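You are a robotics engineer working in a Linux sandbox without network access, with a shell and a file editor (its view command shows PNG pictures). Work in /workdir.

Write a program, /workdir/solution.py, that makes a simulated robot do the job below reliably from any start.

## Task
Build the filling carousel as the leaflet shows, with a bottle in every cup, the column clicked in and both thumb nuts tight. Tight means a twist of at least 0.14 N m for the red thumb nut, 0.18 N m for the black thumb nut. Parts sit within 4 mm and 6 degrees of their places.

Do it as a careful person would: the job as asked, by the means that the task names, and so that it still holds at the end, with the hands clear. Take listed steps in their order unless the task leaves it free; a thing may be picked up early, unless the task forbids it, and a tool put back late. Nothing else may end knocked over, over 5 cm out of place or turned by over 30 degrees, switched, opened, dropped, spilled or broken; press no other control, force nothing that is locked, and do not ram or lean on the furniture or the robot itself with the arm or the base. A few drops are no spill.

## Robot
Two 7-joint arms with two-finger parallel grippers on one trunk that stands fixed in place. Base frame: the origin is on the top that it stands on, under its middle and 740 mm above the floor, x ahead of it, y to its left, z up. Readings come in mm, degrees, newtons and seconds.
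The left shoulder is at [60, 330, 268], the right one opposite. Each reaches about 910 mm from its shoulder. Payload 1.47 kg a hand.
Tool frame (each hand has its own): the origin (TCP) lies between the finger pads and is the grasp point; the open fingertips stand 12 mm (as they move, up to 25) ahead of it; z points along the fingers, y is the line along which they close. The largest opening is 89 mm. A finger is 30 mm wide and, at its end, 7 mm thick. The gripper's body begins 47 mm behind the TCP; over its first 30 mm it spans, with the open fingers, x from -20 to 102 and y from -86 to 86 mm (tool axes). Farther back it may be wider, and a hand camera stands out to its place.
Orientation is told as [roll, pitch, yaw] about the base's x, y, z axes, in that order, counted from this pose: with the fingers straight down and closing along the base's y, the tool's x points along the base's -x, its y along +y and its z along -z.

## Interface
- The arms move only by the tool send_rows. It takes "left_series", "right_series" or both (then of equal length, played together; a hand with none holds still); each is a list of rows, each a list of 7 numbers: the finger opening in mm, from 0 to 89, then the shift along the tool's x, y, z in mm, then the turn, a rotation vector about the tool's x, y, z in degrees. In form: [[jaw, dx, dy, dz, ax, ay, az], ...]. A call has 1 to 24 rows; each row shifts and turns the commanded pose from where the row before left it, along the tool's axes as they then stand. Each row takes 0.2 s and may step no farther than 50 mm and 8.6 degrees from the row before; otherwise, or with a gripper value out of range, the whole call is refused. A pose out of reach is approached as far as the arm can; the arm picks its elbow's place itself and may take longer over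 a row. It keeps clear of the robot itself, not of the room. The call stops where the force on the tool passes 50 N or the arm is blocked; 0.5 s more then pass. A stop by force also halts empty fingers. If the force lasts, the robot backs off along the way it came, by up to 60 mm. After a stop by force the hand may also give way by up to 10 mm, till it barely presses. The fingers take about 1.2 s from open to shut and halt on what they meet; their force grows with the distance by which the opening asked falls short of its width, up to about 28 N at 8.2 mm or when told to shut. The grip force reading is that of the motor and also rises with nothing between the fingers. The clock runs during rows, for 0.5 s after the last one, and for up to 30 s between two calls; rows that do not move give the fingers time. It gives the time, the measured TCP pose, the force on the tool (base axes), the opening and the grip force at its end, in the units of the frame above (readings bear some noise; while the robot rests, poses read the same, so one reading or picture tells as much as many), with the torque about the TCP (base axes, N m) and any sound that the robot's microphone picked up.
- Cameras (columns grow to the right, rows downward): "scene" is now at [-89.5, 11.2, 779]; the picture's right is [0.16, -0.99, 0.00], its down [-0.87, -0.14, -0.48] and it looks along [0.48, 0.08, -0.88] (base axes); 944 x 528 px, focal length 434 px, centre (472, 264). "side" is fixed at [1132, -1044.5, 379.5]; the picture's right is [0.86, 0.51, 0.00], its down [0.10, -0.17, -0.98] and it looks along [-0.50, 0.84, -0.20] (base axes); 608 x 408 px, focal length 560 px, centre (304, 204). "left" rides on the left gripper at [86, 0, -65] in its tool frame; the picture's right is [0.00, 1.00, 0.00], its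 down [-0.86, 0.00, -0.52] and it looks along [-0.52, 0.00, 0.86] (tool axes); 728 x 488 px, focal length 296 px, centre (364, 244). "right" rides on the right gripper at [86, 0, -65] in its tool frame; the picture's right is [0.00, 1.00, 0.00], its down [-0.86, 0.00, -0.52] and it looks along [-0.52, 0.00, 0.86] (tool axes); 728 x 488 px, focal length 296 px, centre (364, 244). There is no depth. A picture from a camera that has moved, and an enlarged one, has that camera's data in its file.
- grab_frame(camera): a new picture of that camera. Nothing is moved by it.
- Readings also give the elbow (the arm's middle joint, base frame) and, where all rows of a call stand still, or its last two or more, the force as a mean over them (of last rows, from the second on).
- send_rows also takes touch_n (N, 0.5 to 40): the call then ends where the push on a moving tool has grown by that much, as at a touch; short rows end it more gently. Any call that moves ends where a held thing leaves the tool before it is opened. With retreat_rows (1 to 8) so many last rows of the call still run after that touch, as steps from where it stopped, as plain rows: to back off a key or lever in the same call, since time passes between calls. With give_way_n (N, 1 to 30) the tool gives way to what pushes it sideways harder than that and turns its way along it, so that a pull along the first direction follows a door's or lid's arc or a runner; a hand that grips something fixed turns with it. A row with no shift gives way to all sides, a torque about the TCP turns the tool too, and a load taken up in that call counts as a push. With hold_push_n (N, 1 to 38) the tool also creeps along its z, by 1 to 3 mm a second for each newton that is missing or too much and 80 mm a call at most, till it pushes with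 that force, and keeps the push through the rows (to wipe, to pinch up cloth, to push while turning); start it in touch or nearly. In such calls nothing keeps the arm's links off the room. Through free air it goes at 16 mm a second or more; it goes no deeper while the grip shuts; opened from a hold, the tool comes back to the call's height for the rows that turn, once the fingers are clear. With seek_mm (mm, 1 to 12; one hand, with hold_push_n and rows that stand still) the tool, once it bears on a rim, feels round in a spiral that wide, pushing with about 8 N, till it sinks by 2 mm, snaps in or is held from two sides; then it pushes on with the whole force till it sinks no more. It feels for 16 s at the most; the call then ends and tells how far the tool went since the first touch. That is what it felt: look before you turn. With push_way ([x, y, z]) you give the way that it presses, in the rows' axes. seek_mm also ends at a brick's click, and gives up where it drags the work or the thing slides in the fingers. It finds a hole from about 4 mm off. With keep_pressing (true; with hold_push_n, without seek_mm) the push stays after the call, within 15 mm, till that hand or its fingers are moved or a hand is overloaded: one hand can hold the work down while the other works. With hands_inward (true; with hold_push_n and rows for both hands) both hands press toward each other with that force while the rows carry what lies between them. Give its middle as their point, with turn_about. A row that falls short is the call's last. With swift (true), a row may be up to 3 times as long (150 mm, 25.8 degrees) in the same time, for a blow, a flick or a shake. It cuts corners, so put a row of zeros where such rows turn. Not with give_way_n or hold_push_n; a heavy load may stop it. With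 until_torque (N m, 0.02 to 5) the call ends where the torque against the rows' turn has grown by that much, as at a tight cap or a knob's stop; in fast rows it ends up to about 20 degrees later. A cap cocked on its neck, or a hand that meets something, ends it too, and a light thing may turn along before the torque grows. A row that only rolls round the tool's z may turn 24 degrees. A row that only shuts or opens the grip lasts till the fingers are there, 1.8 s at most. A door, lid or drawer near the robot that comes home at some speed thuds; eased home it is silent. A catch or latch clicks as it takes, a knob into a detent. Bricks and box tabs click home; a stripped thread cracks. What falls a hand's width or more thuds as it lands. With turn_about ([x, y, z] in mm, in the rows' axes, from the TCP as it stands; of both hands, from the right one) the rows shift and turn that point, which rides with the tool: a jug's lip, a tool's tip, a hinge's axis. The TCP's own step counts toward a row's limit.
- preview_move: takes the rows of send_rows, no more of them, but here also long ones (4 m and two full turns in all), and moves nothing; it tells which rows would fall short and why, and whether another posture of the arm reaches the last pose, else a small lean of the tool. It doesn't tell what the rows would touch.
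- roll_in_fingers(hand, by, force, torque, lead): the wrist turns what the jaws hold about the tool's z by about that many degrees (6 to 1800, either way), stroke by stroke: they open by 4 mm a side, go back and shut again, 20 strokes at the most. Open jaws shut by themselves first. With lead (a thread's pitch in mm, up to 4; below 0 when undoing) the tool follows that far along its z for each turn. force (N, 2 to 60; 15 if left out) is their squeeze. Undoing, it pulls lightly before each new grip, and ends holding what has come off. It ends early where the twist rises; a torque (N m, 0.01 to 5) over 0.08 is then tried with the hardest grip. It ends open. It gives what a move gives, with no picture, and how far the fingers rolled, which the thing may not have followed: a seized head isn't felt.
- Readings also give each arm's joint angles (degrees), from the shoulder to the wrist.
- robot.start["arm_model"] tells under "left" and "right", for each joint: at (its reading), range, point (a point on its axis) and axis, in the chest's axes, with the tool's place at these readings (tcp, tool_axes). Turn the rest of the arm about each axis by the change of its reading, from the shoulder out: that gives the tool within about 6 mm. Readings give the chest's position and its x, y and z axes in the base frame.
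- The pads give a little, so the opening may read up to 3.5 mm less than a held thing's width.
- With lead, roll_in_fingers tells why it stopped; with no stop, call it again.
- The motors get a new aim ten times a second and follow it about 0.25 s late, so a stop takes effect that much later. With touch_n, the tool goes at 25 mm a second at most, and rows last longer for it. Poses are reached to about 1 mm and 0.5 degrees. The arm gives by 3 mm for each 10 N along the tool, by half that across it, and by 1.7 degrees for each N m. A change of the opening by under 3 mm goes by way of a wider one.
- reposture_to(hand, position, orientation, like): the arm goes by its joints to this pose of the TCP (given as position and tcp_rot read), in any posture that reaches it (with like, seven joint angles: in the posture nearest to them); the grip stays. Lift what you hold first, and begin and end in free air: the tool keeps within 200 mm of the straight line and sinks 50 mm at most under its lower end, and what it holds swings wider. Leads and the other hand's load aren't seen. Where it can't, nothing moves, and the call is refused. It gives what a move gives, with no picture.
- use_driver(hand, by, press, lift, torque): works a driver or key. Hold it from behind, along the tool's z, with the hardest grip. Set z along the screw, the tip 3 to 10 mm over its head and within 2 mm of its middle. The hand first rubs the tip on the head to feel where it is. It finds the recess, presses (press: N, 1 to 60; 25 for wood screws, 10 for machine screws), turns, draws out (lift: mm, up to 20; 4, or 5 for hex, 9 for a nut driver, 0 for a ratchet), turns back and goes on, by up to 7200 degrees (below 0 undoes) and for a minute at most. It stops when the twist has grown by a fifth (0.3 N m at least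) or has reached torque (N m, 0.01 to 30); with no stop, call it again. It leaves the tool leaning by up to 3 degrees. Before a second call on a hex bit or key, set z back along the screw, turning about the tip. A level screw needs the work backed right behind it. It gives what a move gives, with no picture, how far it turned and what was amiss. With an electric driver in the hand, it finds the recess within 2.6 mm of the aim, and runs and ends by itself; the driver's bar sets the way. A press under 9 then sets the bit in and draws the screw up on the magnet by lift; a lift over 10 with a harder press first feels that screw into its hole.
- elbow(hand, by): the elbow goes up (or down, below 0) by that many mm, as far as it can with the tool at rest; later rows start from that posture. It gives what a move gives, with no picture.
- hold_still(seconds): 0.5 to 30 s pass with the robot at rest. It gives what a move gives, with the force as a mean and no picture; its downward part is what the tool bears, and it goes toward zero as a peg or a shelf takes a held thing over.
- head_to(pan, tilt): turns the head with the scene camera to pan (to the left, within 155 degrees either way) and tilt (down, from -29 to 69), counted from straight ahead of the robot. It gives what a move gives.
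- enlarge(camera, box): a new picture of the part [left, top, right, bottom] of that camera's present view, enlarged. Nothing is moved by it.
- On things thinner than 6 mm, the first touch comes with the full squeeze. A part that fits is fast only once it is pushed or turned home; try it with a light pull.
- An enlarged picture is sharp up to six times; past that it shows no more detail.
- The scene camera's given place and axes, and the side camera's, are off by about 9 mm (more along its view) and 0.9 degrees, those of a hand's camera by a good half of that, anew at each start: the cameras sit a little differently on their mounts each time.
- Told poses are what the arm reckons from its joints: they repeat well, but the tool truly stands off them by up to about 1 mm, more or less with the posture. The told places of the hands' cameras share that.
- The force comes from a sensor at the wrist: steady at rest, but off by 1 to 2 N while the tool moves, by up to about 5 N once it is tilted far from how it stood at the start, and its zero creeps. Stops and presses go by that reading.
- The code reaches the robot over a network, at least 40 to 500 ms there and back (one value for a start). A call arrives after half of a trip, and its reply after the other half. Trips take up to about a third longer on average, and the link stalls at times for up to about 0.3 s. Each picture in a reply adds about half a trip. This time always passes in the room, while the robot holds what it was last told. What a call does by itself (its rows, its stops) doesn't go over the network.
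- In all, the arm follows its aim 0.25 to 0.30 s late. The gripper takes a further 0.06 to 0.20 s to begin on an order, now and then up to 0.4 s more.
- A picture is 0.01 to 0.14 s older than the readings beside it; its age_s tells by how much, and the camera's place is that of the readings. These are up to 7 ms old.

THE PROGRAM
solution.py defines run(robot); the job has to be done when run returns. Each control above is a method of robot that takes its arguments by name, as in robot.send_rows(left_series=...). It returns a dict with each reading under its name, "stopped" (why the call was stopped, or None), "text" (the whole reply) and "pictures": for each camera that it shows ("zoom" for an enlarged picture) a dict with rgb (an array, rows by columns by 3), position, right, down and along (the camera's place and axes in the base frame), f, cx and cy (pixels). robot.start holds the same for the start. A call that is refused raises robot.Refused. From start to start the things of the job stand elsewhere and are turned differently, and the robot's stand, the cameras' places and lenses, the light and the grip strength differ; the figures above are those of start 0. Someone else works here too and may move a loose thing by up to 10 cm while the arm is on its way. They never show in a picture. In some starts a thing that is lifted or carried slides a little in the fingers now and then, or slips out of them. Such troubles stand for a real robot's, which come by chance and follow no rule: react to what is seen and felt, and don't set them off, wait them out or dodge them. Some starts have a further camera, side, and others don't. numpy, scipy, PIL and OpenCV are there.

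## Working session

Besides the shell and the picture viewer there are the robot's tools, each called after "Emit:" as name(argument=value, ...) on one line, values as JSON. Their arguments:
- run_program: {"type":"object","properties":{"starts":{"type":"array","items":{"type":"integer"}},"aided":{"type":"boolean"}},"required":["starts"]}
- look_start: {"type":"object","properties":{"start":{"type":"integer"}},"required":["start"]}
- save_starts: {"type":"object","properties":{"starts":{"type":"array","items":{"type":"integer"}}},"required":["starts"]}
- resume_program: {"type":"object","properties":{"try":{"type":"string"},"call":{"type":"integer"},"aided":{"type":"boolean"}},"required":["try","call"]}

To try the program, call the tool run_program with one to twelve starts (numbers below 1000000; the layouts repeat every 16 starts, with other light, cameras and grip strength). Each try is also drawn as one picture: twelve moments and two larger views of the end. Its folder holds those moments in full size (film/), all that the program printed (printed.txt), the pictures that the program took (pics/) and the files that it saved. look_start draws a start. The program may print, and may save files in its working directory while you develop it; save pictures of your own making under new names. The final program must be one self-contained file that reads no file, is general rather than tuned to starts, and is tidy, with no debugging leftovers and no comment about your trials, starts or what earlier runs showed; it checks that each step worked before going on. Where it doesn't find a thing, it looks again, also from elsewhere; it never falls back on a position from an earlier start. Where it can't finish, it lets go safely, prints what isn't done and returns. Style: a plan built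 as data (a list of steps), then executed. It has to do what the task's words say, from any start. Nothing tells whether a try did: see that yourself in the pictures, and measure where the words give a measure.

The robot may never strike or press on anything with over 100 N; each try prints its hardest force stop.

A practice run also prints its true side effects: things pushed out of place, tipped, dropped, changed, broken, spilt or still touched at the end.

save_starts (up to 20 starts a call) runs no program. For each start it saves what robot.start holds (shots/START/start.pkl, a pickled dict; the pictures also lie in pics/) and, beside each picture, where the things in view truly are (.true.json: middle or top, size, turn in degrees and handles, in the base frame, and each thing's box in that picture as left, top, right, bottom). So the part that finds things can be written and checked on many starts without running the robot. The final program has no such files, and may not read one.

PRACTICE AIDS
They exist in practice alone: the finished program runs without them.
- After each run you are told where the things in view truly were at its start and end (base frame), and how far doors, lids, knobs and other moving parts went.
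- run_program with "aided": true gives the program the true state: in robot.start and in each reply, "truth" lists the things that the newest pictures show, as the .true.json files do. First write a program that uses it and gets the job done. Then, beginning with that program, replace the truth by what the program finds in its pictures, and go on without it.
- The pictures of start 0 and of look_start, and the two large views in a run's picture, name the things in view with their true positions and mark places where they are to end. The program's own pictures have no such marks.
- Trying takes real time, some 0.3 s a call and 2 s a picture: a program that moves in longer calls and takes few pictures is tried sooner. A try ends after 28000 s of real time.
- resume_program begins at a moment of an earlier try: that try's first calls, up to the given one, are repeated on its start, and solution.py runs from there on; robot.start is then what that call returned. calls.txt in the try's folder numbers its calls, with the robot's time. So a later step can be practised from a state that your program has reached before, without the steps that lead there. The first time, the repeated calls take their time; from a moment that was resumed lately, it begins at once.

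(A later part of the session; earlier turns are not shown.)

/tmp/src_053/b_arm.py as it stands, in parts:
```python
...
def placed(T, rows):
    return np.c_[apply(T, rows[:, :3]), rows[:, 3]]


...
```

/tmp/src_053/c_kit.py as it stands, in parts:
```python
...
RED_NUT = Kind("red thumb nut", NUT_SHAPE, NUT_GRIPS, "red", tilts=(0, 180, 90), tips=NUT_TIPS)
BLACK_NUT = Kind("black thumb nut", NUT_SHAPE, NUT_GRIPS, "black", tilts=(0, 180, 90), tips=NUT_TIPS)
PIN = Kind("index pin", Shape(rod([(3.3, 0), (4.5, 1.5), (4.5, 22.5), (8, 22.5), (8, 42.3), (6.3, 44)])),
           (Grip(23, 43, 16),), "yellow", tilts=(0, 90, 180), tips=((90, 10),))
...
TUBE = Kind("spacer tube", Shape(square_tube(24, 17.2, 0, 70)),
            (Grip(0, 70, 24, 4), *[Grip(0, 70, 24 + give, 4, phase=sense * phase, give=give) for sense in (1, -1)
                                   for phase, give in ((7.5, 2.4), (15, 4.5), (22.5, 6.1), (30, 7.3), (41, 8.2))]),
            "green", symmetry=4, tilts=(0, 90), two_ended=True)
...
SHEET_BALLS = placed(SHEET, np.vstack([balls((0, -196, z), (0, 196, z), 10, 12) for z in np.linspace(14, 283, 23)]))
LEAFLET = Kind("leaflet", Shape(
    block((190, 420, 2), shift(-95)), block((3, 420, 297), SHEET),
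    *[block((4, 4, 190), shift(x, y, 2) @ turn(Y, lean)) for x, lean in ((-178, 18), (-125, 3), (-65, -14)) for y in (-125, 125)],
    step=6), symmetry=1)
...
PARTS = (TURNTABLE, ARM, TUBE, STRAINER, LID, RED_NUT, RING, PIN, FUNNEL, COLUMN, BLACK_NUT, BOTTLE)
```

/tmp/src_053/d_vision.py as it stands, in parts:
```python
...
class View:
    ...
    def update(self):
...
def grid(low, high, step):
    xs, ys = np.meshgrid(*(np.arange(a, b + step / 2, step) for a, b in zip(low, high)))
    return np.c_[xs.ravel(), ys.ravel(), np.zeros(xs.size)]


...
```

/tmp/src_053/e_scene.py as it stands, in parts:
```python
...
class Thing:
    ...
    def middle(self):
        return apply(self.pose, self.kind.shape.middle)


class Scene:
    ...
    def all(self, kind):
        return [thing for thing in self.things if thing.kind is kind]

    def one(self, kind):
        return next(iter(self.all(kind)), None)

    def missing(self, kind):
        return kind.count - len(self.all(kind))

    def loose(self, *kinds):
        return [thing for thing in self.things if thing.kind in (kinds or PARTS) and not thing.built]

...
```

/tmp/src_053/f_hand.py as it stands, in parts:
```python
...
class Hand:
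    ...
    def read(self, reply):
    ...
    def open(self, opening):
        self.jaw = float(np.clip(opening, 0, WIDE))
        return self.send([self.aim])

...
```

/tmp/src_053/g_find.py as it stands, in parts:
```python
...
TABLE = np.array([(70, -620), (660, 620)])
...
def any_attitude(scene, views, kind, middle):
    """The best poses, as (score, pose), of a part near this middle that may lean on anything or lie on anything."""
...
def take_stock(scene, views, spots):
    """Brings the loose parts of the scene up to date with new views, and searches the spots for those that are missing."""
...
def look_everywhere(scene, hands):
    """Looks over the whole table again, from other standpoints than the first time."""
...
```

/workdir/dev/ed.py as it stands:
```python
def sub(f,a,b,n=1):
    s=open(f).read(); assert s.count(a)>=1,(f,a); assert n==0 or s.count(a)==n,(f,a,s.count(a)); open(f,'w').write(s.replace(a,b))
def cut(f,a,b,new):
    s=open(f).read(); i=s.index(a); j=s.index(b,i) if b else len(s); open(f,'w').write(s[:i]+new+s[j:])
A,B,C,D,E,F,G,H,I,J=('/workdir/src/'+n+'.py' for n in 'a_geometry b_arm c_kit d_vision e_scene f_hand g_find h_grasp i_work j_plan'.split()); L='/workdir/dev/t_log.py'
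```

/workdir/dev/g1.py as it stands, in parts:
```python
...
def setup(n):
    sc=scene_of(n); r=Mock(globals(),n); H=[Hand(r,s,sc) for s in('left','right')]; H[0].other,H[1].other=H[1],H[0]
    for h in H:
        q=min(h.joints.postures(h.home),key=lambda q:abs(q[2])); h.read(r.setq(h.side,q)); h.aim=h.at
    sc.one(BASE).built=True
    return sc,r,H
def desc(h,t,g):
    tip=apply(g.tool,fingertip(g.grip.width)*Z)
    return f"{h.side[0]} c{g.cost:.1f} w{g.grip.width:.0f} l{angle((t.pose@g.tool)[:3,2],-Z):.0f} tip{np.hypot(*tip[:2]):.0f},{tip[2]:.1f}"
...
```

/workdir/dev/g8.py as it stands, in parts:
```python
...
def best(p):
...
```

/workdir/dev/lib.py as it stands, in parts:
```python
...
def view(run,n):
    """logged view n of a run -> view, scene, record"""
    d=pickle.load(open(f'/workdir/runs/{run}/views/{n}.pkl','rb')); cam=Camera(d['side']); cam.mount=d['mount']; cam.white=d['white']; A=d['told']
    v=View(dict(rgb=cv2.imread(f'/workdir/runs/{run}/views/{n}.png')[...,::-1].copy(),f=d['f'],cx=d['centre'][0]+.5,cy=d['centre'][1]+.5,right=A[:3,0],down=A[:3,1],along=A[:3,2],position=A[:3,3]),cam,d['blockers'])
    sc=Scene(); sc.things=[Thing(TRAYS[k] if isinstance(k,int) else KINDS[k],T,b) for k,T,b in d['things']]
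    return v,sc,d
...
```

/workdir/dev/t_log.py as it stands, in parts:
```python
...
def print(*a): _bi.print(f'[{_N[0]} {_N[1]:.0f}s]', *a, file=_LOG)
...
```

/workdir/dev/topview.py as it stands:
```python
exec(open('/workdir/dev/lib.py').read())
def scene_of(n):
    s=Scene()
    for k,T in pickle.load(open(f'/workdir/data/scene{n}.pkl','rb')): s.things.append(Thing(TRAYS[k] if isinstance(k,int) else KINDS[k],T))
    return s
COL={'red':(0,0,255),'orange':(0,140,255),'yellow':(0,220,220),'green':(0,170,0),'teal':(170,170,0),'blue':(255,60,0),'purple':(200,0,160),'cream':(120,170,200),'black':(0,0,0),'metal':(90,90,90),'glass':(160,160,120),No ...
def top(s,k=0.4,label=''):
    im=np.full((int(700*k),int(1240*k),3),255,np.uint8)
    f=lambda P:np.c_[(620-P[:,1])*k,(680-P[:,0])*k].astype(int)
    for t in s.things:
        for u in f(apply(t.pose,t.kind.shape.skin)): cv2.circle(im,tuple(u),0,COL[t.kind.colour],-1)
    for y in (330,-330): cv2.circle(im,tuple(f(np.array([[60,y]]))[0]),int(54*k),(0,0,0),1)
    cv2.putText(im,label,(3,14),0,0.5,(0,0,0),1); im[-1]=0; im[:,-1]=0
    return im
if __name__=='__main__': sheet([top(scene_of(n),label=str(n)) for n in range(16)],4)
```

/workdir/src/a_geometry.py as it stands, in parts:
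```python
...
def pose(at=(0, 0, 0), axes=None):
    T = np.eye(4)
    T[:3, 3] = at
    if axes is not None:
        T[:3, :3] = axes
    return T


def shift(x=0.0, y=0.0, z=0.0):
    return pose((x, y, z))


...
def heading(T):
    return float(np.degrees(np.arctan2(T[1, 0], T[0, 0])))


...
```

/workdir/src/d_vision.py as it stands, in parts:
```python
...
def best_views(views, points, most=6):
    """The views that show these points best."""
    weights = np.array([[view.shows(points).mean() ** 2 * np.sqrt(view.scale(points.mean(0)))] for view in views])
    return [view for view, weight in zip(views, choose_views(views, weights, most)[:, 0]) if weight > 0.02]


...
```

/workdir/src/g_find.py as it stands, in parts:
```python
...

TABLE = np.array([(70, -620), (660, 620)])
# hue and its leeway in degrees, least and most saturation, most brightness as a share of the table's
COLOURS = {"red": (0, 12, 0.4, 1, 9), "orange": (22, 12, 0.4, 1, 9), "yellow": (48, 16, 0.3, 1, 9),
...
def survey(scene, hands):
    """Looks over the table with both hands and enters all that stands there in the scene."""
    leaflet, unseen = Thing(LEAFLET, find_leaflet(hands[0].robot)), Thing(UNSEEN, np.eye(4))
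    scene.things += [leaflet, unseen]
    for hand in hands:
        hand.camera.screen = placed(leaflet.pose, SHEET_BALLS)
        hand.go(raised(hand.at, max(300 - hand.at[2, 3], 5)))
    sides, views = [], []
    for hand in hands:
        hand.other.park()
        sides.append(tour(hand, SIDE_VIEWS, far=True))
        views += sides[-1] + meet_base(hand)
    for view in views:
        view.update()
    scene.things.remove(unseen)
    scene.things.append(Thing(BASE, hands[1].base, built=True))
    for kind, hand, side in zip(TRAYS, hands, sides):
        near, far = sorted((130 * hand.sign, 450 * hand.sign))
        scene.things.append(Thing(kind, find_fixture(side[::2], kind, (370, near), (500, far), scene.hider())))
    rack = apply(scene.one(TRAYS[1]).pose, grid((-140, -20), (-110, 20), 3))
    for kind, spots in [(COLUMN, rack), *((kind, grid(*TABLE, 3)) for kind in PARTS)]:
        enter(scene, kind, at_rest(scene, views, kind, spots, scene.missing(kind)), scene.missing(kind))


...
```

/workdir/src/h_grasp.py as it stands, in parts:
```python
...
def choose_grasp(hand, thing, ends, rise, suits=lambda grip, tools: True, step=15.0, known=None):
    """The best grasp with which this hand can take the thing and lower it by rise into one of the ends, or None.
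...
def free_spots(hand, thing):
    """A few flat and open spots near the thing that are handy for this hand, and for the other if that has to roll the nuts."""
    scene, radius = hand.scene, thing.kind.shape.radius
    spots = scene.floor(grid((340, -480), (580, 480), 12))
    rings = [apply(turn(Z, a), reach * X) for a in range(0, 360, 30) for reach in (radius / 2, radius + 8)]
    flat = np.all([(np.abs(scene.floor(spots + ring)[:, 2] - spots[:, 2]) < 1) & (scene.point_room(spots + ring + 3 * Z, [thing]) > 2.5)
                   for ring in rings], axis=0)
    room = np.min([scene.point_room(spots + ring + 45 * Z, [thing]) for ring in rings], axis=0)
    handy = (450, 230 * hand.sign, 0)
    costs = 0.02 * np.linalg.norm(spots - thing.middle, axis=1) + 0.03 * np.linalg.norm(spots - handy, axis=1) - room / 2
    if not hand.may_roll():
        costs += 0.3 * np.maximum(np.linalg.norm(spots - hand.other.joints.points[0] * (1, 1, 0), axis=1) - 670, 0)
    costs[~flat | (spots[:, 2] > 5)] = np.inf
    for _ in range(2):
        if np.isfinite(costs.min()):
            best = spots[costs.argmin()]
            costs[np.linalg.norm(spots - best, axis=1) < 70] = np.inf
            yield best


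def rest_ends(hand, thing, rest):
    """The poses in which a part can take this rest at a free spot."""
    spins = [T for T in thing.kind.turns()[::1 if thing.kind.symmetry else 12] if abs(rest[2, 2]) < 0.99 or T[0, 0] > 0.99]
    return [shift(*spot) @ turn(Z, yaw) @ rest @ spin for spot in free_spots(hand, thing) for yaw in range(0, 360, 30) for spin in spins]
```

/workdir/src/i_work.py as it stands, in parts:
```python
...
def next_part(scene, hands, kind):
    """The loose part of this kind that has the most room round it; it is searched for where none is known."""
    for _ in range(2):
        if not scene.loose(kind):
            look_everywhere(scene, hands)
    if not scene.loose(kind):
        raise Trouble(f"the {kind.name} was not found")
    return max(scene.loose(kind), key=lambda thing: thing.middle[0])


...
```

View /workdir/v/a.png

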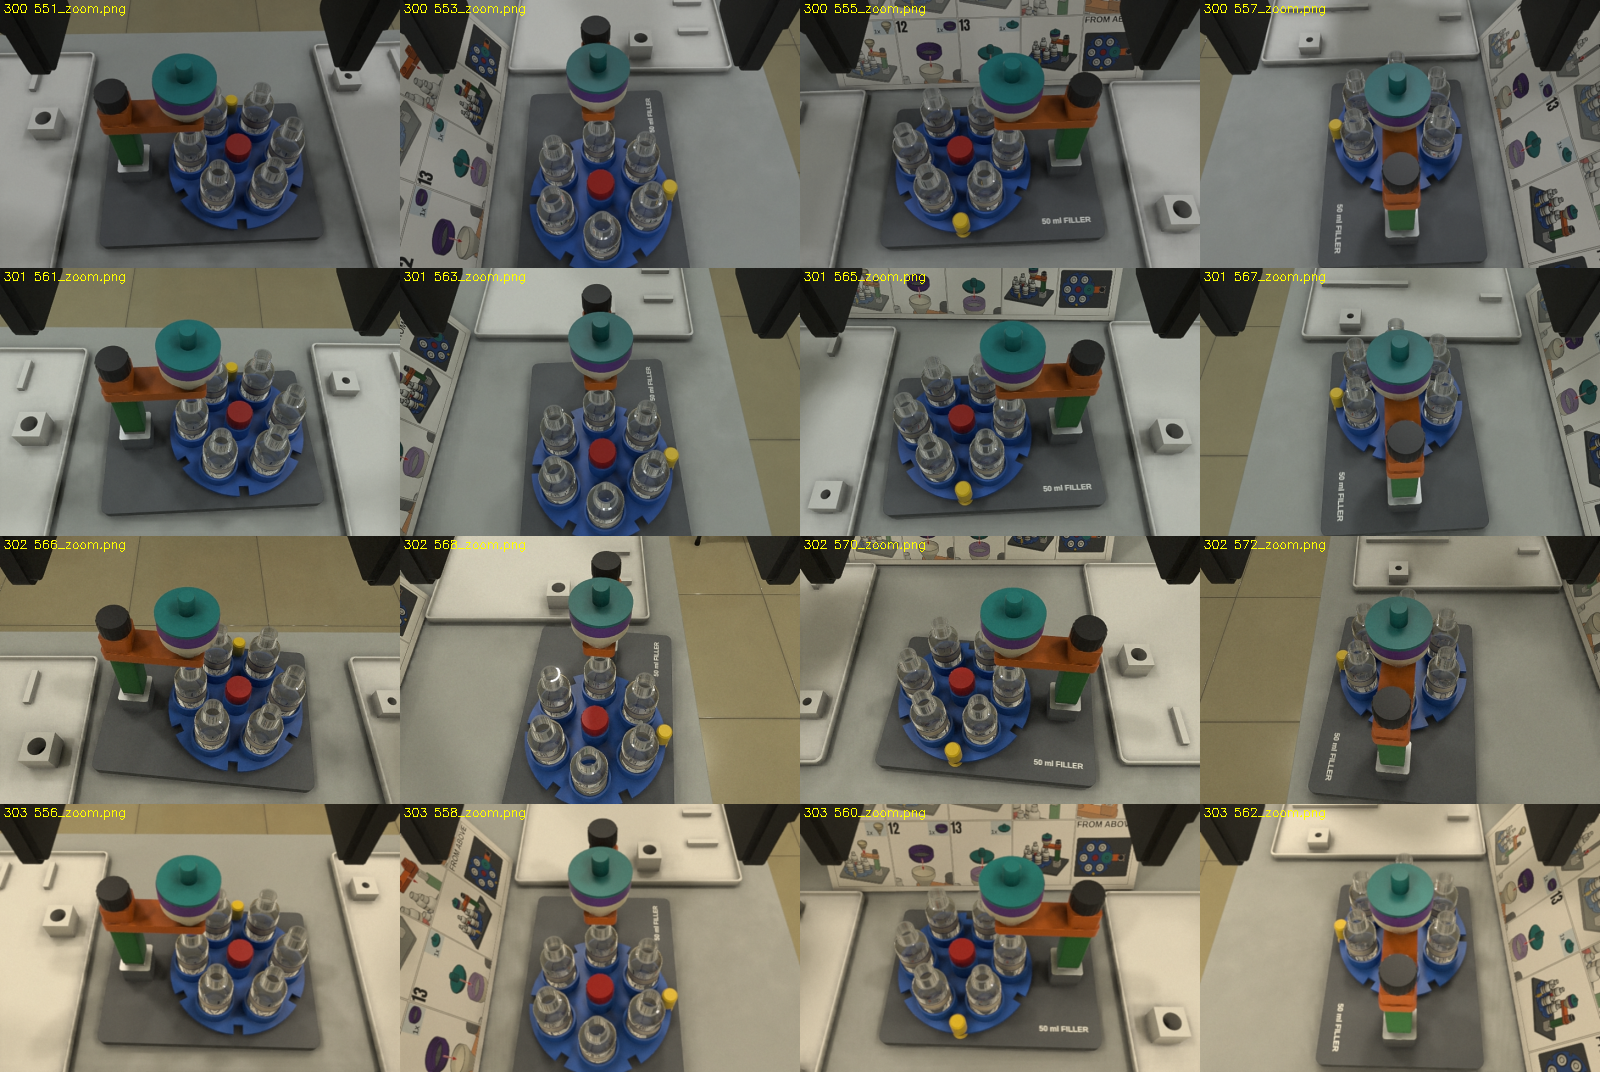

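Emit:
run_program(starts=[304,305,306,307])

```text
start 304: the program ran to its end; ended at 1125 s after 562 calls; force stops 0; side effects: none; picture: runs/054_start304/film.png
truly, at the start (base frame, mm): carousel base middle [433.0, 65.0, 30.0], turned 91.0 degrees; thrust ring middle [370.0, -327.0, 16.0], turned 90.0 degrees; turntable middle [500.0, -277.0, 27.0], turned 90.0 degrees; index pin middle [600.0, -5.0, 22.0], turned -101.0 degrees; ruled bottle middle [217.0, 322.0, 40.0], turned 30.0 degrees; ruled bottle middle [566.0, 155.0, 40.0], turned -87.0 degrees; ruled bottle middle [391.0, 226.0, 44.0], turned -135.0 degrees; ruled bottle middle [448.0, 476.0, 40.0], turned 46.0 degrees; ruled bottle middle [547.0, 498.0, 40.0], turned 58.0 degrees; ruled bottle middle [199.0, 501.0, 40.0], turned 78.0 degrees; spacer tube middle [478.0, -157.0, 39.0], turned 4.0 degrees; funnel arm middle [552.0, 359.0, 27.0], turned -4.0 degrees; collar funnel middle [567.0, 273.0, 33.0], turned -107.0 degrees; strainer middle [450.0, 359.0, 13.0], turned -109.0 degrees; dust lid middle [352.0, 488.0, 13.0], turned 67.0 degrees; square column middle [300.0, -247.0, 22.0], turned -70.0 degrees
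truly, at the end (base frame, mm): carousel base middle [433.0, 64.0, 30.0], turned 91.0 degrees; thrust ring middle [434.0, 32.0, 17.0], turned 85.0 degrees; turntable middle [433.0, 32.0, 34.0], turned 91.0 degrees; index pin middle [506.0, 33.0, 26.0], turned -124.0 degrees; ruled bottle middle [479.0, 7.0, 63.0], turned 37.0 degrees; ruled bottle middle [432.0, 84.0, 63.0], turned -79.0 degrees; ruled bottle middle [434.0, -21.0, 63.0], turned -132.0 degrees; ruled bottle middle [388.0, 4.0, 63.0], turned 58.0 degrees; ruled bottle middle [388.0, 57.0, 63.0], turned 30.0 degrees; ruled bottle middle [477.0, 59.0, 63.0], turned 91.0 degrees; spacer tube middle [431.0, 146.0, 85.0], turned 2.0 degrees; funnel arm middle [433.0, 116.0, 135.0], turned 92.0 degrees; collar funnel middle [434.0, 85.0, 135.0], turned -110.0 degrees; strainer middle [434.0, 86.0, 167.0], turned -115.0 degrees; dust lid middle [434.0, 86.0, 183.0], turned 68.0 degrees; square column middle [432.0, 147.0, 87.0], turned 2.0 degrees
red thumb nut: tightened with 0.26 N m
column: the column lies otherwise than it seemed
black thumb nut: tightened with 0.34 N m
The carousel is built.

start 305: the program ran to its end; ended at 1616 s after 901 calls; force stops 0; side effects: none; picture: runs/054_start305/film.png
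truly, at the start (base frame, mm): carousel base middle [386.0, -39.0, 30.0], turned 94.0 degrees; thrust ring middle [389.0, -453.0, 16.0], turned 93.0 degrees; turntable middle [530.0, -422.0, 27.0], turned -75.0 degrees; index pin middle [562.0, -119.0, 22.0], turned -40.0 degrees; ruled bottle middle [390.0, 169.0, 44.0], turned -79.0 degrees; ruled bottle middle [294.0, 252.0, 44.0], turned 4.0 degrees; ruled bottle middle [488.0, 422.0, 40.0], turned 10.0 degrees; ruled bottle middle [606.0, 190.0, 40.0], turned 98.0 degrees; ruled bottle middle [328.0, 125.0, 44.0], turned 16.0 degrees; ruled bottle middle [135.0, 228.0, 40.0], turned -13.0 degrees; spacer tube middle [572.0, -60.0, 35.0], turned -96.0 degrees; funnel arm middle [540.0, 206.0, 27.0], turned 90.0 degrees; collar funnel middle [548.0, 294.0, 33.0], turned -82.0 degrees; strainer middle [374.0, 370.0, 9.0], turned -67.0 degrees; dust lid middle [469.0, 280.0, 17.0], turned -20.0 degrees; square column middle [314.0, -377.0, 22.0], turned -7.0 degrees
truly, at the end (base frame, mm): carousel base middle [386.0, -39.0, 30.0], turned 94.0 degrees; thrust ring middle [388.0, -71.0, 17.0], turned 101.0 degrees; turntable middle [388.0, -71.0, 34.0], turned -87.0 degrees; index pin middle [562.0, -119.0, 22.0], turned -40.0 degrees; ruled bottle middle [390.0, 169.0, 44.0], turned -79.0 degrees; ruled bottle middle [294.0, 252.0, 44.0], turned 4.0 degrees; ruled bottle middle [488.0, 422.0, 40.0], turned 10.0 degrees; ruled bottle middle [606.0, 190.0, 40.0], turned 98.0 degrees; ruled bottle middle [328.0, 125.0, 44.0], turned 16.0 degrees; ruled bottle middle [135.0, 228.0, 40.0], turned -13.0 degrees; spacer tube middle [572.0, -60.0, 35.0], turned -96.0 degrees; funnel arm middle [540.0, 206.0,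 27.0], turned 90.0 degrees; collar funnel middle [548.0, 294.0, 33.0], turned -82.0 degrees; strainer middle [374.0, 370.0, 9.0], turned -67.0 degrees; dust lid middle [469.0, 280.0, 17.0], turned -20.0 degrees; square column middle [314.0, -377.0, 22.0], turned -61.0 degrees
red thumb nut: the red thumb nut is not where it was
red thumb nut: the red thumb nut was not found
red thumb nut: the red thumb nut was not found
red thumb nut: the red thumb nut was not found
red thumb nut: XA must be a 2-dimensional array.
red thumb nut: the red thumb nut was not found
red thumb nut: the red thumb nut was not found
red thumb nut: the red thumb nut was not found
Giving up: the red thumb nut could not be built in
Not done: red thumb nut, index pin, bottle, bottle, bottle, bottle, bottle, bottle, column, spacer tube, funnel arm, black thumb nut, funnel, strainer, lid

start 306: the program ran to its end; ended at 1216 s after 510 calls; force stops 0; side effects: none; picture: runs/054_start306/film.png
truly, at the start (base frame, mm): carousel base middle [416.0, 29.0, 30.0], turned 97.0 degrees; thrust ring middle [376.0, -328.0, 16.0], turned 90.0 degrees; turntable middle [552.0, -321.0, 27.0], turned -81.0 degrees; index pin middle [594.0, -101.0, 22.0], turned -169.0 degrees; ruled bottle middle [362.0, 223.0, 44.0], turned -11.0 degrees; ruled bottle middle [602.0, 171.0, 40.0], turned 119.0 degrees; ruled bottle middle [339.0, 379.0, 44.0], turned 154.0 degrees; ruled bottle middle [393.0, 462.0, 40.0], turned -136.0 degrees; ruled bottle middle [203.0, 481.0, 40.0], turned -172.0 degrees; ruled bottle middle [218.0, 304.0, 40.0], turned -95.0 degrees; spacer tube middle [587.0, -45.0, 35.0], turned -169.0 degrees; funnel arm middle [556.0, 79.0, 15.0], turned -92.0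 degrees; collar funnel middle [440.0, 188.0, 21.0], turned 144.0 degrees; strainer middle [557.0, 380.0, 14.0], turned -11.0 degrees; dust lid middle [482.0, 404.0, 17.0], turned 30.0 degrees; square column middle [307.0, -248.0, 22.0], turned 118.0 degrees
truly, at the end (base frame, mm): carousel base middle [416.0, 28.0, 30.0], turned 97.0 degrees; thrust ring middle [420.0, -3.0, 17.0], turned 89.0 degrees; turntable middle [420.0, -4.0, 34.0], turned -82.0 degrees; index pin middle [492.0, 7.0, 26.0], turned 108.0 degrees; ruled bottle middle [378.0, -36.0, 63.0], turned -27.0 degrees; ruled bottle middle [413.0, 48.0, 63.0], turned 121.0 degrees; ruled bottle middle [427.0, -55.0, 63.0], turned 169.0 degrees; ruled bottle middle [371.0, 16.0, 63.0], turned -125.0 degrees; ruled bottle middle [461.0, 29.0, 63.0], turned -161.0 degrees; ruled bottle middle [468.0, -24.0, 63.0], turned -87.0 degrees; spacer tube middle [406.0, 111.0, 85.0], turned -173.0 degrees; funnel arm middle [410.0, 80.0, 135.0], turned 97.0 degrees; collar funnel middle [414.0, 48.0, 135.0], turned -122.0 degrees; strainer middle [415.0, 49.0, 167.0], turned -13.0 degrees; dust lid middle [415.0, 48.0, 183.0], turned 31.0 degrees; square column middle [407.0, 111.0, 87.0], turned 7.0 degrees
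red thumb nut: tightened with 0.32 N m
black thumb nut: tightened with 0.32 N m
The carousel is built.

start 307: the program ran to its end; ended at 906 s after 496 calls; force stops 0; side effects: none; picture: runs/054_start307/film.png
truly, at the start (base frame, mm): carousel base middle [415.0, 38.0, 30.0], turned 90.0 degrees; thrust ring middle [370.0, -327.0, 16.0], turned 90.0 degrees; turntable middle [510.0, -357.0, 27.0], turned -86.0 degrees; index pin middle [393.0, -401.0, 22.0], turned -11.0 degrees; ruled bottle middle [350.0, 542.0, 40.0], turned 43.0 degrees; ruled bottle middle [346.0, 374.0, 44.0], turned -20.0 degrees; ruled bottle middle [177.0, 335.0, 40.0], turned -92.0 degrees; ruled bottle middle [332.0, 251.0, 44.0], turned 133.0 degrees; ruled bottle middle [196.0, 277.0, 40.0], turned 175.0 degrees; ruled bottle middle [568.0, 117.0, 40.0], turned -122.0 degrees; spacer tube middle [585.0, -45.0, 35.0], turned -139.0 degrees; funnel arm middle [549.0, 448.0, 26.0], turned 149.0 degrees; collar funnel middle [455.0, 243.0, 35.0], turned 90.0 degrees; strainer middle [532.0, 317.0, 13.0], turned -13.0 degrees; dust lid middle [439.0, 504.0, 13.0], turned -75.0 degrees; square column middle [300.0, -247.0, 22.0], turned 70.0 degrees
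truly, at the end (base frame, mm): carousel base middle [417.0, 37.0, 30.0], turned 89.0 degrees; thrust ring middle [416.0, 5.0, 17.0], turned 84.0 degrees; turntable middle [416.0, 5.0, 34.0], turned -91.0 degrees; index pin middle [489.0, 4.0, 26.0], turned -3.0 degrees; ruled bottle middle [372.0, 31.0, 63.0], turned 16.0 degrees; ruled bottle middle [371.0, -20.0, 63.0], turned -12.0 degrees; ruled bottle middle [462.0, 30.0, 63.0], turned -87.0 degrees; ruled bottle middle [416.0, -47.0, 63.0], turned 122.0 degrees; ruled bottle middle [461.0, -22.0, 63.0], turned -178.0 degrees; ruled bottle middle [417.0, 56.0, 63.0], turned -129.0 degrees; spacer tube middle [418.0, 120.0, 85.0], turned 179.0 degrees; funnel arm middle [417.0, 89.0, 135.0], turned 89.0 degrees; collar funnel middle [417.0, 57.0, 135.0], turned 96.0 degrees; strainer middle [417.0, 57.0, 167.0], turned -7.0 degrees; dust lid middle [417.0, 57.0, 183.0], turned -71.0 degrees; square column middle [418.0, 120.0, 87.0], turned -1.0 degrees
red thumb nut: tightened with 0.32 N m
black thumb nut: tightened with 0.29 N m
The carousel is built.
```

View /workdir/runs/054_start305/film.png

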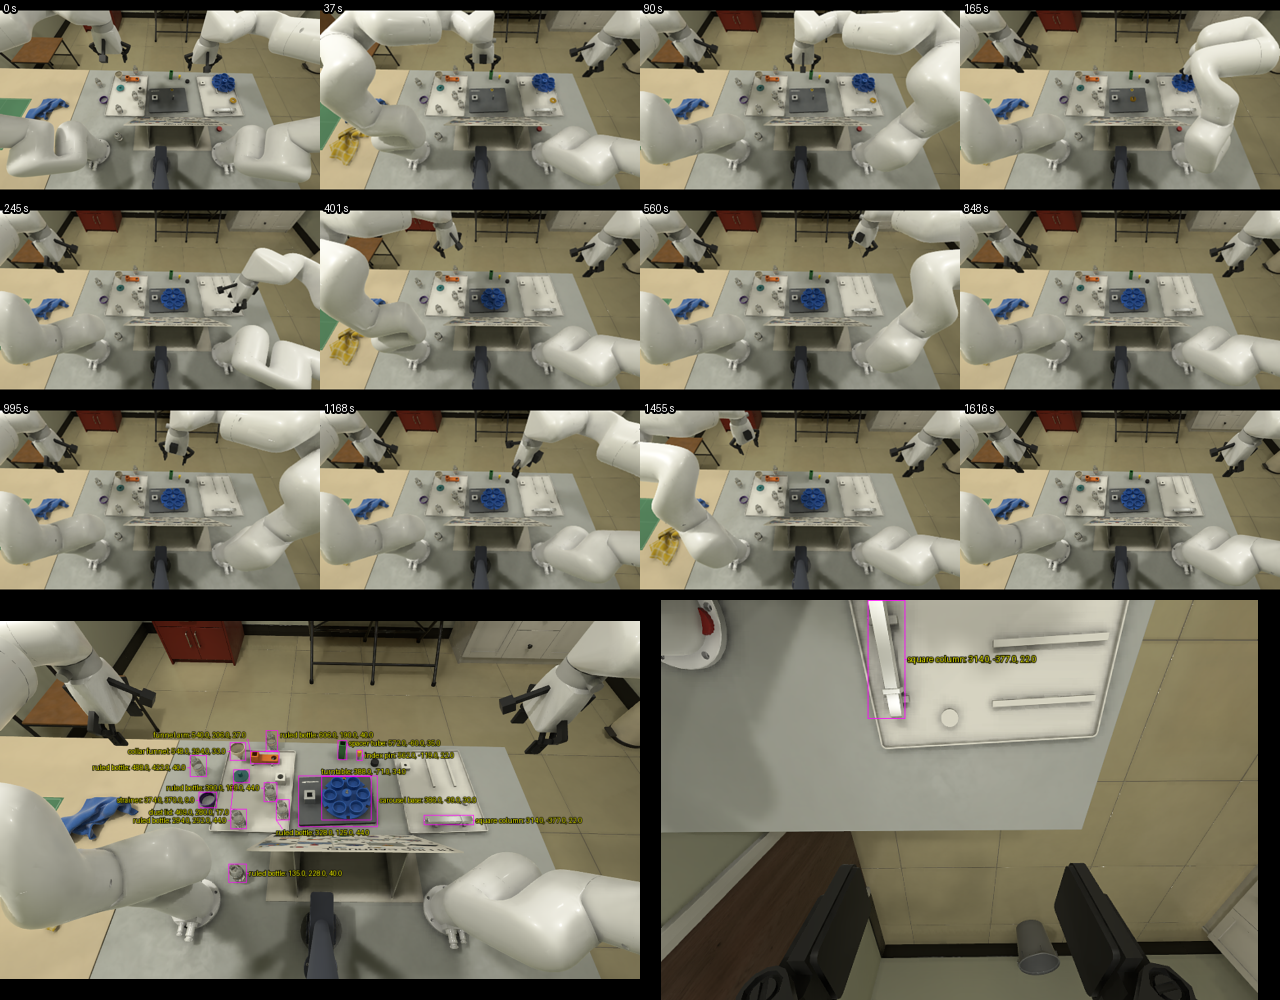

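```bash
cd /workdir; ls runs/054_start305/film; ls runs/054_start305/pics | wc -l; grep -n "enlarge\|grab" runs/054_start305/calls.txt | sed -n '35,75p' | tr '\n' ';'; ls runs/054_start305/pics/*.png | sed -n '36,70p' | xargs -n1 basename | tr '\n' ' '
```

```text
00_0s.png
01_37s.png
02_90s.png
03_165s.png
04_245s.png
05_401s.png
06_560s.png
07_848s.png
08_995s.png
09_1168s.png
10_1455s.png
11_1616s.png
894
86:86 164.9 s grab_frame;96:96 183.1 s grab_frame;97:97 183.7 s grab_frame;104:104 192.6 s grab_frame;117:117 235.4 s enlarge;120:120 237.6 s enlarge;126:126 248.4 s grab_frame;127:127 248.9 s enlarge;129:129 252.3 s grab_frame;130:130 252.8 s enlarge;132:132 256.2 s grab_frame;133:133 256.8 s enlarge;135:135 260.2 s grab_frame;136:136 260.6 s enlarge;138:138 264.4 s enlarge;140:140 266.7 s enlarge;142:142 268.8 s enlarge;147:147 287.3 s grab_frame;148:148 287.8 s enlarge;152:152 296.9 s grab_frame;153:153 297.4 s enlarge;155:155 300.7 s grab_frame;156:156 301.2 s enlarge;158:158 303.4 s grab_frame;159:159 303.9 s enlarge;164:164 311.2 s grab_frame;165:165 311.7 s enlarge;168:168 315.8 s grab_frame;169:169 316.2 s enlarge;171:171 319.4 s grab_frame;172:172 320.0 s enlarge;174:174 323.5 s grab_frame;175:175 323.9 s enlarge;179:179 334.0 s grab_frame;180:180 334.6 s enlarge;183:183 338.5 s grab_frame;184:184 338.9 s enlarge;186:186 342.7 s grab_frame;187:187 343.2 s enlarge;189:189 345.3 s grab_frame;190:190 345.8 s enlarge;087_right.png 095_zoom.png 102_zoom.png 106_right.png 117_right.png 118_right.png 126_right.png 142_zoom.png 145_zoom.png 152_right.png 153_zoom.png 155_right.png 156_zoom.png 158_right.png 159_zoom.png 162_right.png 163_zoom.png 165_zoom.png 167_zoom.png 169_zoom.png 175_left.png 176_zoom.png 181_left.png 182_zoom.png 184_left.png 185_zoom.png 187_left.png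 188_zoom.png 194_left.png 195_zoom.png 198_left.png 199_zoom.png 201_left.png 202_zoom.png 204_left.png 
```

```bash
cd /workdir && python3 - <<'E'
import cv2,numpy as np
r='runs/054_start305/pics/'
ims=[]
for n in ('142_zoom','145_zoom','158_right','159_zoom','165_zoom','167_zoom','169_zoom','163_zoom','156_zoom'):
    im=cv2.resize(cv2.imread(r+n+'.png'),(546,366),interpolation=cv2.INTER_AREA); cv2.putText(im,n,(3,12),0,0.5,(0,255,255),1); ims.append(im)
cv2.imwrite('v/a.png',np.vstack([np.hstack(ims[i:i+3]) for i in (0,3,6)]))
E
```

```text
(no output)
```

View /workdir/v/a.png

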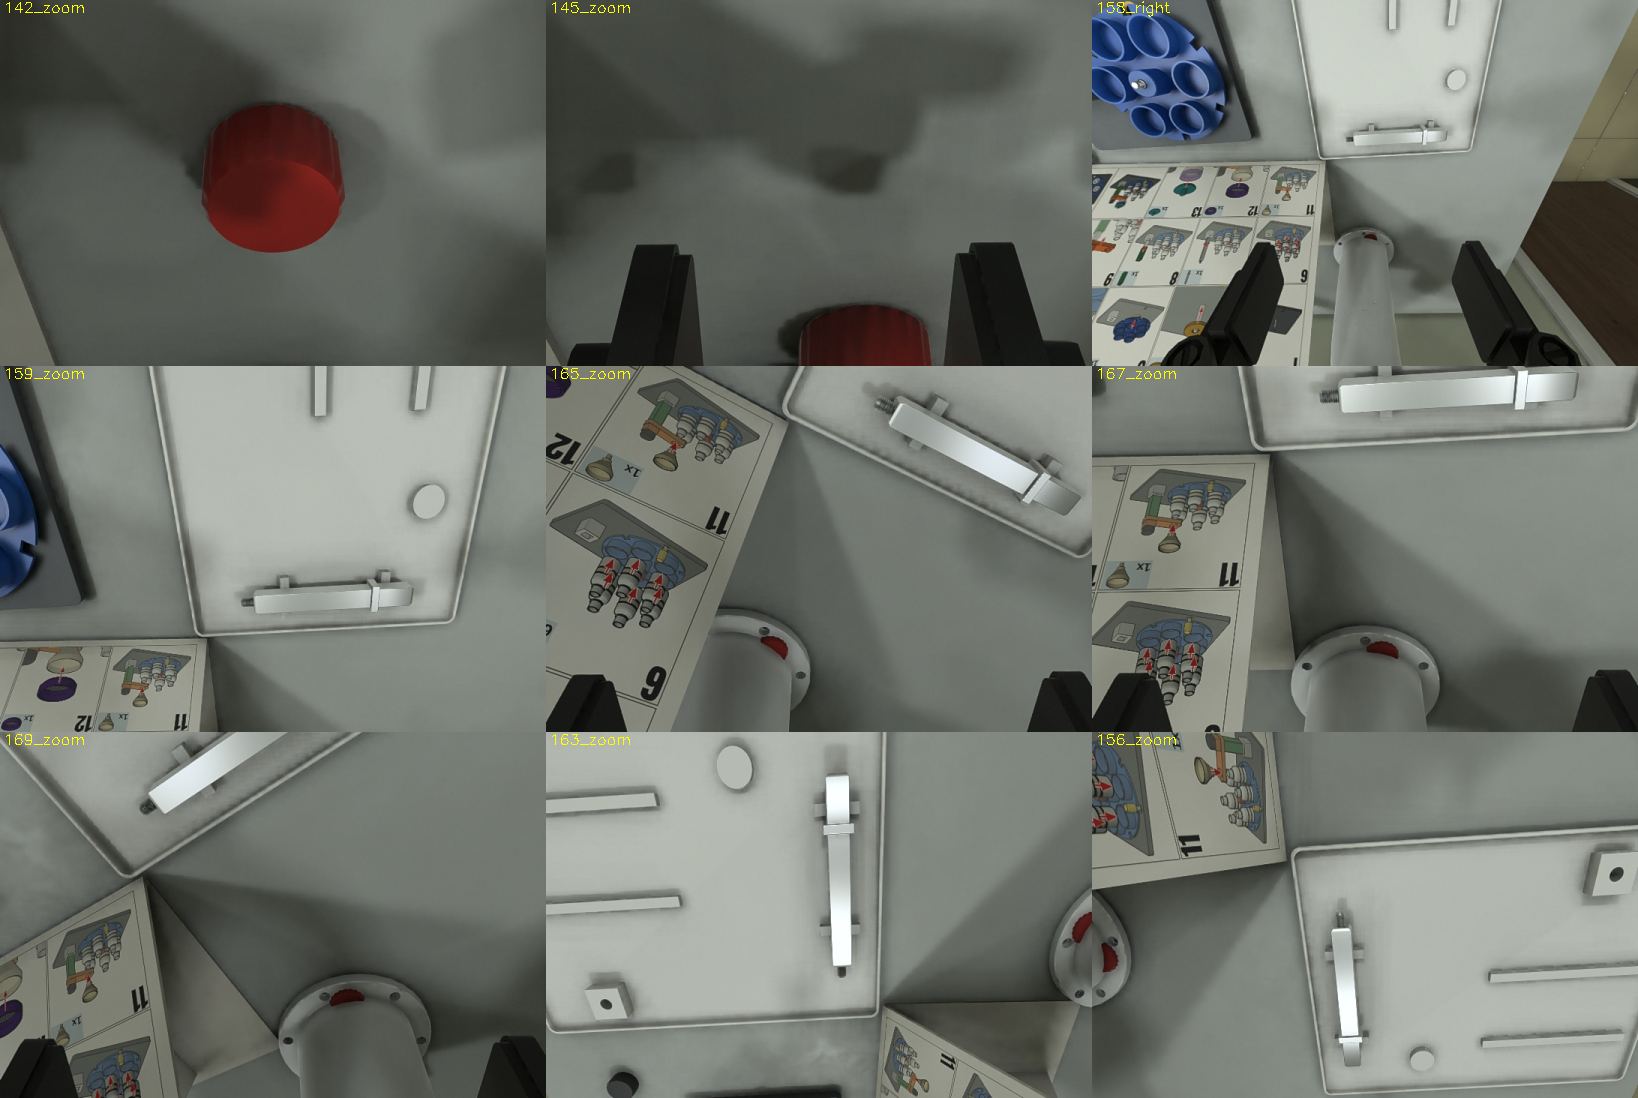

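```bash
cd /workdir && python3 - <<'E'
exec(open('/workdir/dev/ed.py').read())
sub(D,'''    """The views that show these points best."""''','''    """The views that show these points best; at least one."""''',1)
sub(D,"[:, 0]) if weight > 0.02]\n","[:, 0]) if weight > 0.02] or views[:1]\n",1)
sub(I,'''    for _ in range(2):
        if not scene.loose(kind):
            look_everywhere(scene, hands)
''','''    if not scene.loose(kind):
        look_everywhere(scene, hands)
''',1)
E
cat dev/g9.py; cat dev/g10.py
```

```text
# random shoves of nuts toward the robot: g9.py seed n
import sys; _a=sys.argv; sys.argv=['x']; __name__='x'
exec(open('/workdir/dev/g1.py').read())
rng=np.random.default_rng(int(_a[1])); C=[(0,RED_NUT),(1,RED_NUT),(4,BLACK_NUT),(5,BLACK_NUT),(6,RED_NUT),(7,RED_NUT),(7,BLACK_NUT),(9,RED_NUT),(9,BLACK_NUT),(10,RED_NUT),(14,RED_NUT)]
cases=eval(_a[3]) if len(_a)>3 else None
for k in range(int(_a[2])):
    n,kind=cases[k][:2] if cases else C[(k+5*int(_a[1]))%len(C)]; sc,r,H=setup(n); t=sc.one(kind); p0=t.middle[:2]
    for st in make_plan():
        if st.kind is kind: break
        u=max(sc.loose(st.kind),key=lambda t:t.middle[0]); u.pose=sc.one(st.onto).pose@st.seat; u.built=True
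    while True:
        a=np.radians(rng.uniform(150,215)); p=np.array(cases[k][2]) if cases else p0+rng.uniform(65,100)*np.array([np.cos(a),np.sin(a)])
        if cases or np.hypot(p[0]-60,p[1]+330)>61 and sc.point_room(np.array([[*p,2.]]),[t],False)[0]>18: break
    t.pose=shift(*p,0); t0=time.time(); g=None
    for h in sorted(H,key=lambda h:-h.sign*t.middle[1]):
        g=choose_grasp(h,t,rest_ends(h,t,np.eye(4)),10,step=5)
        if g: break
    print(n,kind.name[:3],p.round(),'d',round(np.hypot(p[0]-60,p[1]+330)),g and (desc(h,t,g),g.grip.low,round(heading(pose(axes=(t.pose@g.tool)[:3,[2,0,1]]*-1)))),round(time.time()-t0),'s',flush=True)
# continuous search: how much room is there for a hand on a nut at this spot?  g10.py '[(n,(x,y)),..]'
import sys; _a=sys.argv; sys.argv=['x']; __name__='x'
exec(open('/workdir/dev/g1.py').read())
from scipy.optimize import differential_evolution as de
for n,p in eval(_a[1]):
    sc,r,H=setup(n); t=sc.one(RED_NUT)
    for st in make_plan()[:2]:
        u=sc.one(st.kind); u.pose=sc.one(st.onto).pose@st.seat; u.built=True
    t.pose=shift(*p,0); tip=fingertip(27.3)
    def build(v):
        az,lean,x,z,af,op,roll=v
        T0=t.pose@turn(Z,az)@shift(x,0,z)@turn(X,roll)@turn(Y,lean)@pose(axes=DOWN)@shift(z=-tip)
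        return T0, T0@shift(y=af*((op-27.3)/2-3))
    def parts(v):
        T0,T=build(v); op=v[5]
        line=apply(inverse(T0)@t.pose,np.outer(np.linspace(0,16,33),Z)); m=np.minimum(np.minimum(13-np.abs(line[:,0]),tip-line[:,2]),line[:,2]-tip+32)
        ov=np.sort(m)[-10]
        rows=np.vstack([padded_hand(op),padded_hand(28)[::2],padded_hand(45)[::3]])
        room=sc.room(placed(T,rows),[t]).min()
        return ov,room,post_room(T,op)[0]
    for lo,hi in ((-68,0),(0,68)):
      for rl in (0.01,):
        res=de(lambda v:-min(np.array(parts(v))+(1,0,0)),[(-180,180),(lo,hi),(-25,25),(-5,25),(-1,1),(34,88),(-rl,rl)],popsize=14,maxiter=70,seed=1,tol=1e-3,polish=False)
        T=build(res.x)[1]
        qs=[[ (round(h.link_room([q],res.x[5])),round(h.joints.slack(q))) for q in h.joints.postures(T)] for h in H]
        print(n,p,res.x.round(1),np.round(parts(res.x),1),'from az',round(heading(pose(axes=T[:3,[2,0,1]]*-1))),[max(q,default=None) for q in qs],flush=True)
```

```bash
cd /workdir && cat > dev/g11.py <<'E'
# parts shoved behind the line of the posts: g11.py '[(n,kindname,(x,y)),..]'
import sys; _a=sys.argv; sys.argv=['x']; __name__='x'
exec(open('/workdir/dev/g1.py').read())
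for n,kind,p in eval(_a[1]):
    sc,r,H=setup(n); t=min(sc.all(kind),key=lambda t:np.linalg.norm(t.middle[:2]-p)); p0=t.middle[:2]
    t.pose=shift(*p,0); t0=time.time(); g=None
    for h in sorted(H,key=lambda h:-h.sign*t.middle[1]):
        g=choose_grasp(h,t,rest_ends(h,t,np.eye(4)),10,step=5)
        if g: break
    print(n,kind.name[:6],p0.round(),p,g and (desc(h,t,g),round(heading(pose(axes=(t.pose@g.tool)[:3,[2,0,1]]*-1)))),round(time.time()-t0),'s',flush=True)
E
(OMP_NUM_THREADS=1 timeout 200 python3 dev/g11.py '[(0,RED_NUT,(35,-200)),(0,RED_NUT,(55,-215)),(5,BLACK_NUT,(58,-205))]' > /tmp/g11.txt 2>&1 &); OMP_NUM_THREADS=1 timeout 200 python3 dev/g11.py '[(15,TUBE,(20,-205)),(1,BOTTLE,(45,200)),(13,STRAINER,(80,455))]'; sleep 5; cat /tmp/g11.txt
```

```text
15 spacer [ 111. -215.] (20, -205) ('r c4.9 w24 l25 tip4,47.5', 90) 4 s
1 bottle [135. 228.] (45, 200) ('l c3.0 w19 l15 tip0,67.0', -115) 4 s
13 strain [170. 426.] (80, 455) ('l c7.7 w52 l30 tip12,11.5', 115) 12 s
```

```bash
sleep 45; cat /tmp/g11.txt
```

```text
0 red th [ 130. -207.] (35, -200) ('r c9.0 w27 l30 tip8,10.0', 165) 39 s
0 red th [ 130. -207.] (55, -215) ('r c9.0 w27 l30 tip8,10.0', 135) 25 s
```

```bash
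cd /workdir && python3 - <<'E'
exec(open('/workdir/dev/ed.py').read())
sub(G,"TABLE = np.array([(70, -620), (660, 620)])\n","WORK_AREA = np.array([(70, -620), (660, 620)])\nTABLE = np.array([(10, -650), (660, 650)])  # as far as a part may get when it is shoved or falls\n",1)
sub(G,"*((kind, grid(*TABLE, 3)) for kind in PARTS)]","*((kind, grid(*WORK_AREA, 3)) for kind in PARTS)]",1)
E
grep -n "TABLE\|WORK_AREA" src/*.py
cat > /tmp/b.py <<'E'
exec(open('/workdir/dev/lib.py').read())
def case(run,a,b,kind,point):
    ns=[n for n in sorted(int(os.path.basename(f)[:-4]) for f in glob.glob(f'/workdir/runs/{run}/views/*.pkl')) if a<=n<=b]
    vs=[view(run,n)[0] for n in ns]; sc=view(run,ns[-1])[1]; point=np.array(point,float)
    for v in vs: v.camera.screen=placed(sc.one(LEAFLET).pose,SHEET_BALLS); v.update()
    old=list(sc.things); t0=time.time()
    take_stock(sc,vs,grid(np.maximum(point-150,TABLE[0]),np.minimum(point+150,TABLE[1]),3))
    print(run,len(vs),[(t.kind.name,t.middle.round()) for t in sc.things if t not in old],[k.name for k in PARTS if sc.missing(k)],round(time.time()-t0))
    return vs,sc
vs,sc=case('050_start241',123,144,RED_NUT,(199,-331))
# the same views, but with a black nut missing that is not there to be found
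sc.things.remove(sc.one(BLACK_NUT)); sc.things.remove(sc.one(TUBE)); sc.things.remove(sc.one(PIN)); old=list(sc.things); p=np.array([150,-280.])
take_stock(sc,vs,grid(np.maximum(p-150,TABLE[0]),np.minimum(p+150,TABLE[1]),3)); print('phantoms',[(t.kind.name,t.middle.round()) for t in sc.things if t not in old])
print(any_attitude(sc,vs,RED_NUT,np.array([-400.,900,10])))
E
OMP_NUM_THREADS=1 python3 /tmp/b.py
```

```text
src/c_kit.py:101:TURNTABLE = Kind("turntable", Shape(
src/c_kit.py:168:PARTS = (TURNTABLE, ARM, TUBE, STRAINER, LID, RED_NUT, RING, PIN, FUNNEL, COLUMN, BLACK_NUT, BOTTLE)
src/e_scene.py:82:            height = {BASE: PLATE_TOP, TRAYS[0]: 4, TRAYS[1]: 4, TURNTABLE: 24 * thing.built}.get(thing.kind)
src/g_find.py:5:WORK_AREA = np.array([(70, -620), (660, 620)])
src/g_find.py:6:TABLE = np.array([(10, -650), (660, 650)])  # as far as a part may get when it is shoved or falls
src/g_find.py:304:    for kind, spots in [(COLUMN, rack), *((kind, grid(*WORK_AREA, 3)) for kind in PARTS)]:
src/g_find.py:333:        take_stock(scene, views, grid(np.maximum(point[:2] - 150, TABLE[0]), np.minimum(point[:2] + 150, TABLE[1]), 3))
src/g_find.py:342:    take_stock(scene, views, grid(*TABLE, 3))
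src/i_work.py:172:    scene, turntable, shape = hand.scene, hand.scene.one(TURNTABLE), TURNTABLE.shape
src/j_plan.py:8:        Step(insert, TURNTABLE, BASE, STUD @ shift(z=19), rise=41),
src/j_plan.py:11:        *[Step(insert, BOTTLE, TURNTABLE, cup, rise=19) for cup in CUPS],
050_start241 11 [('red thumb nut', array([ 199., -332.,    8.]))] [] 2
phantoms [('black thumb nut', array([  46., -382.,   11.]))]
[]
```

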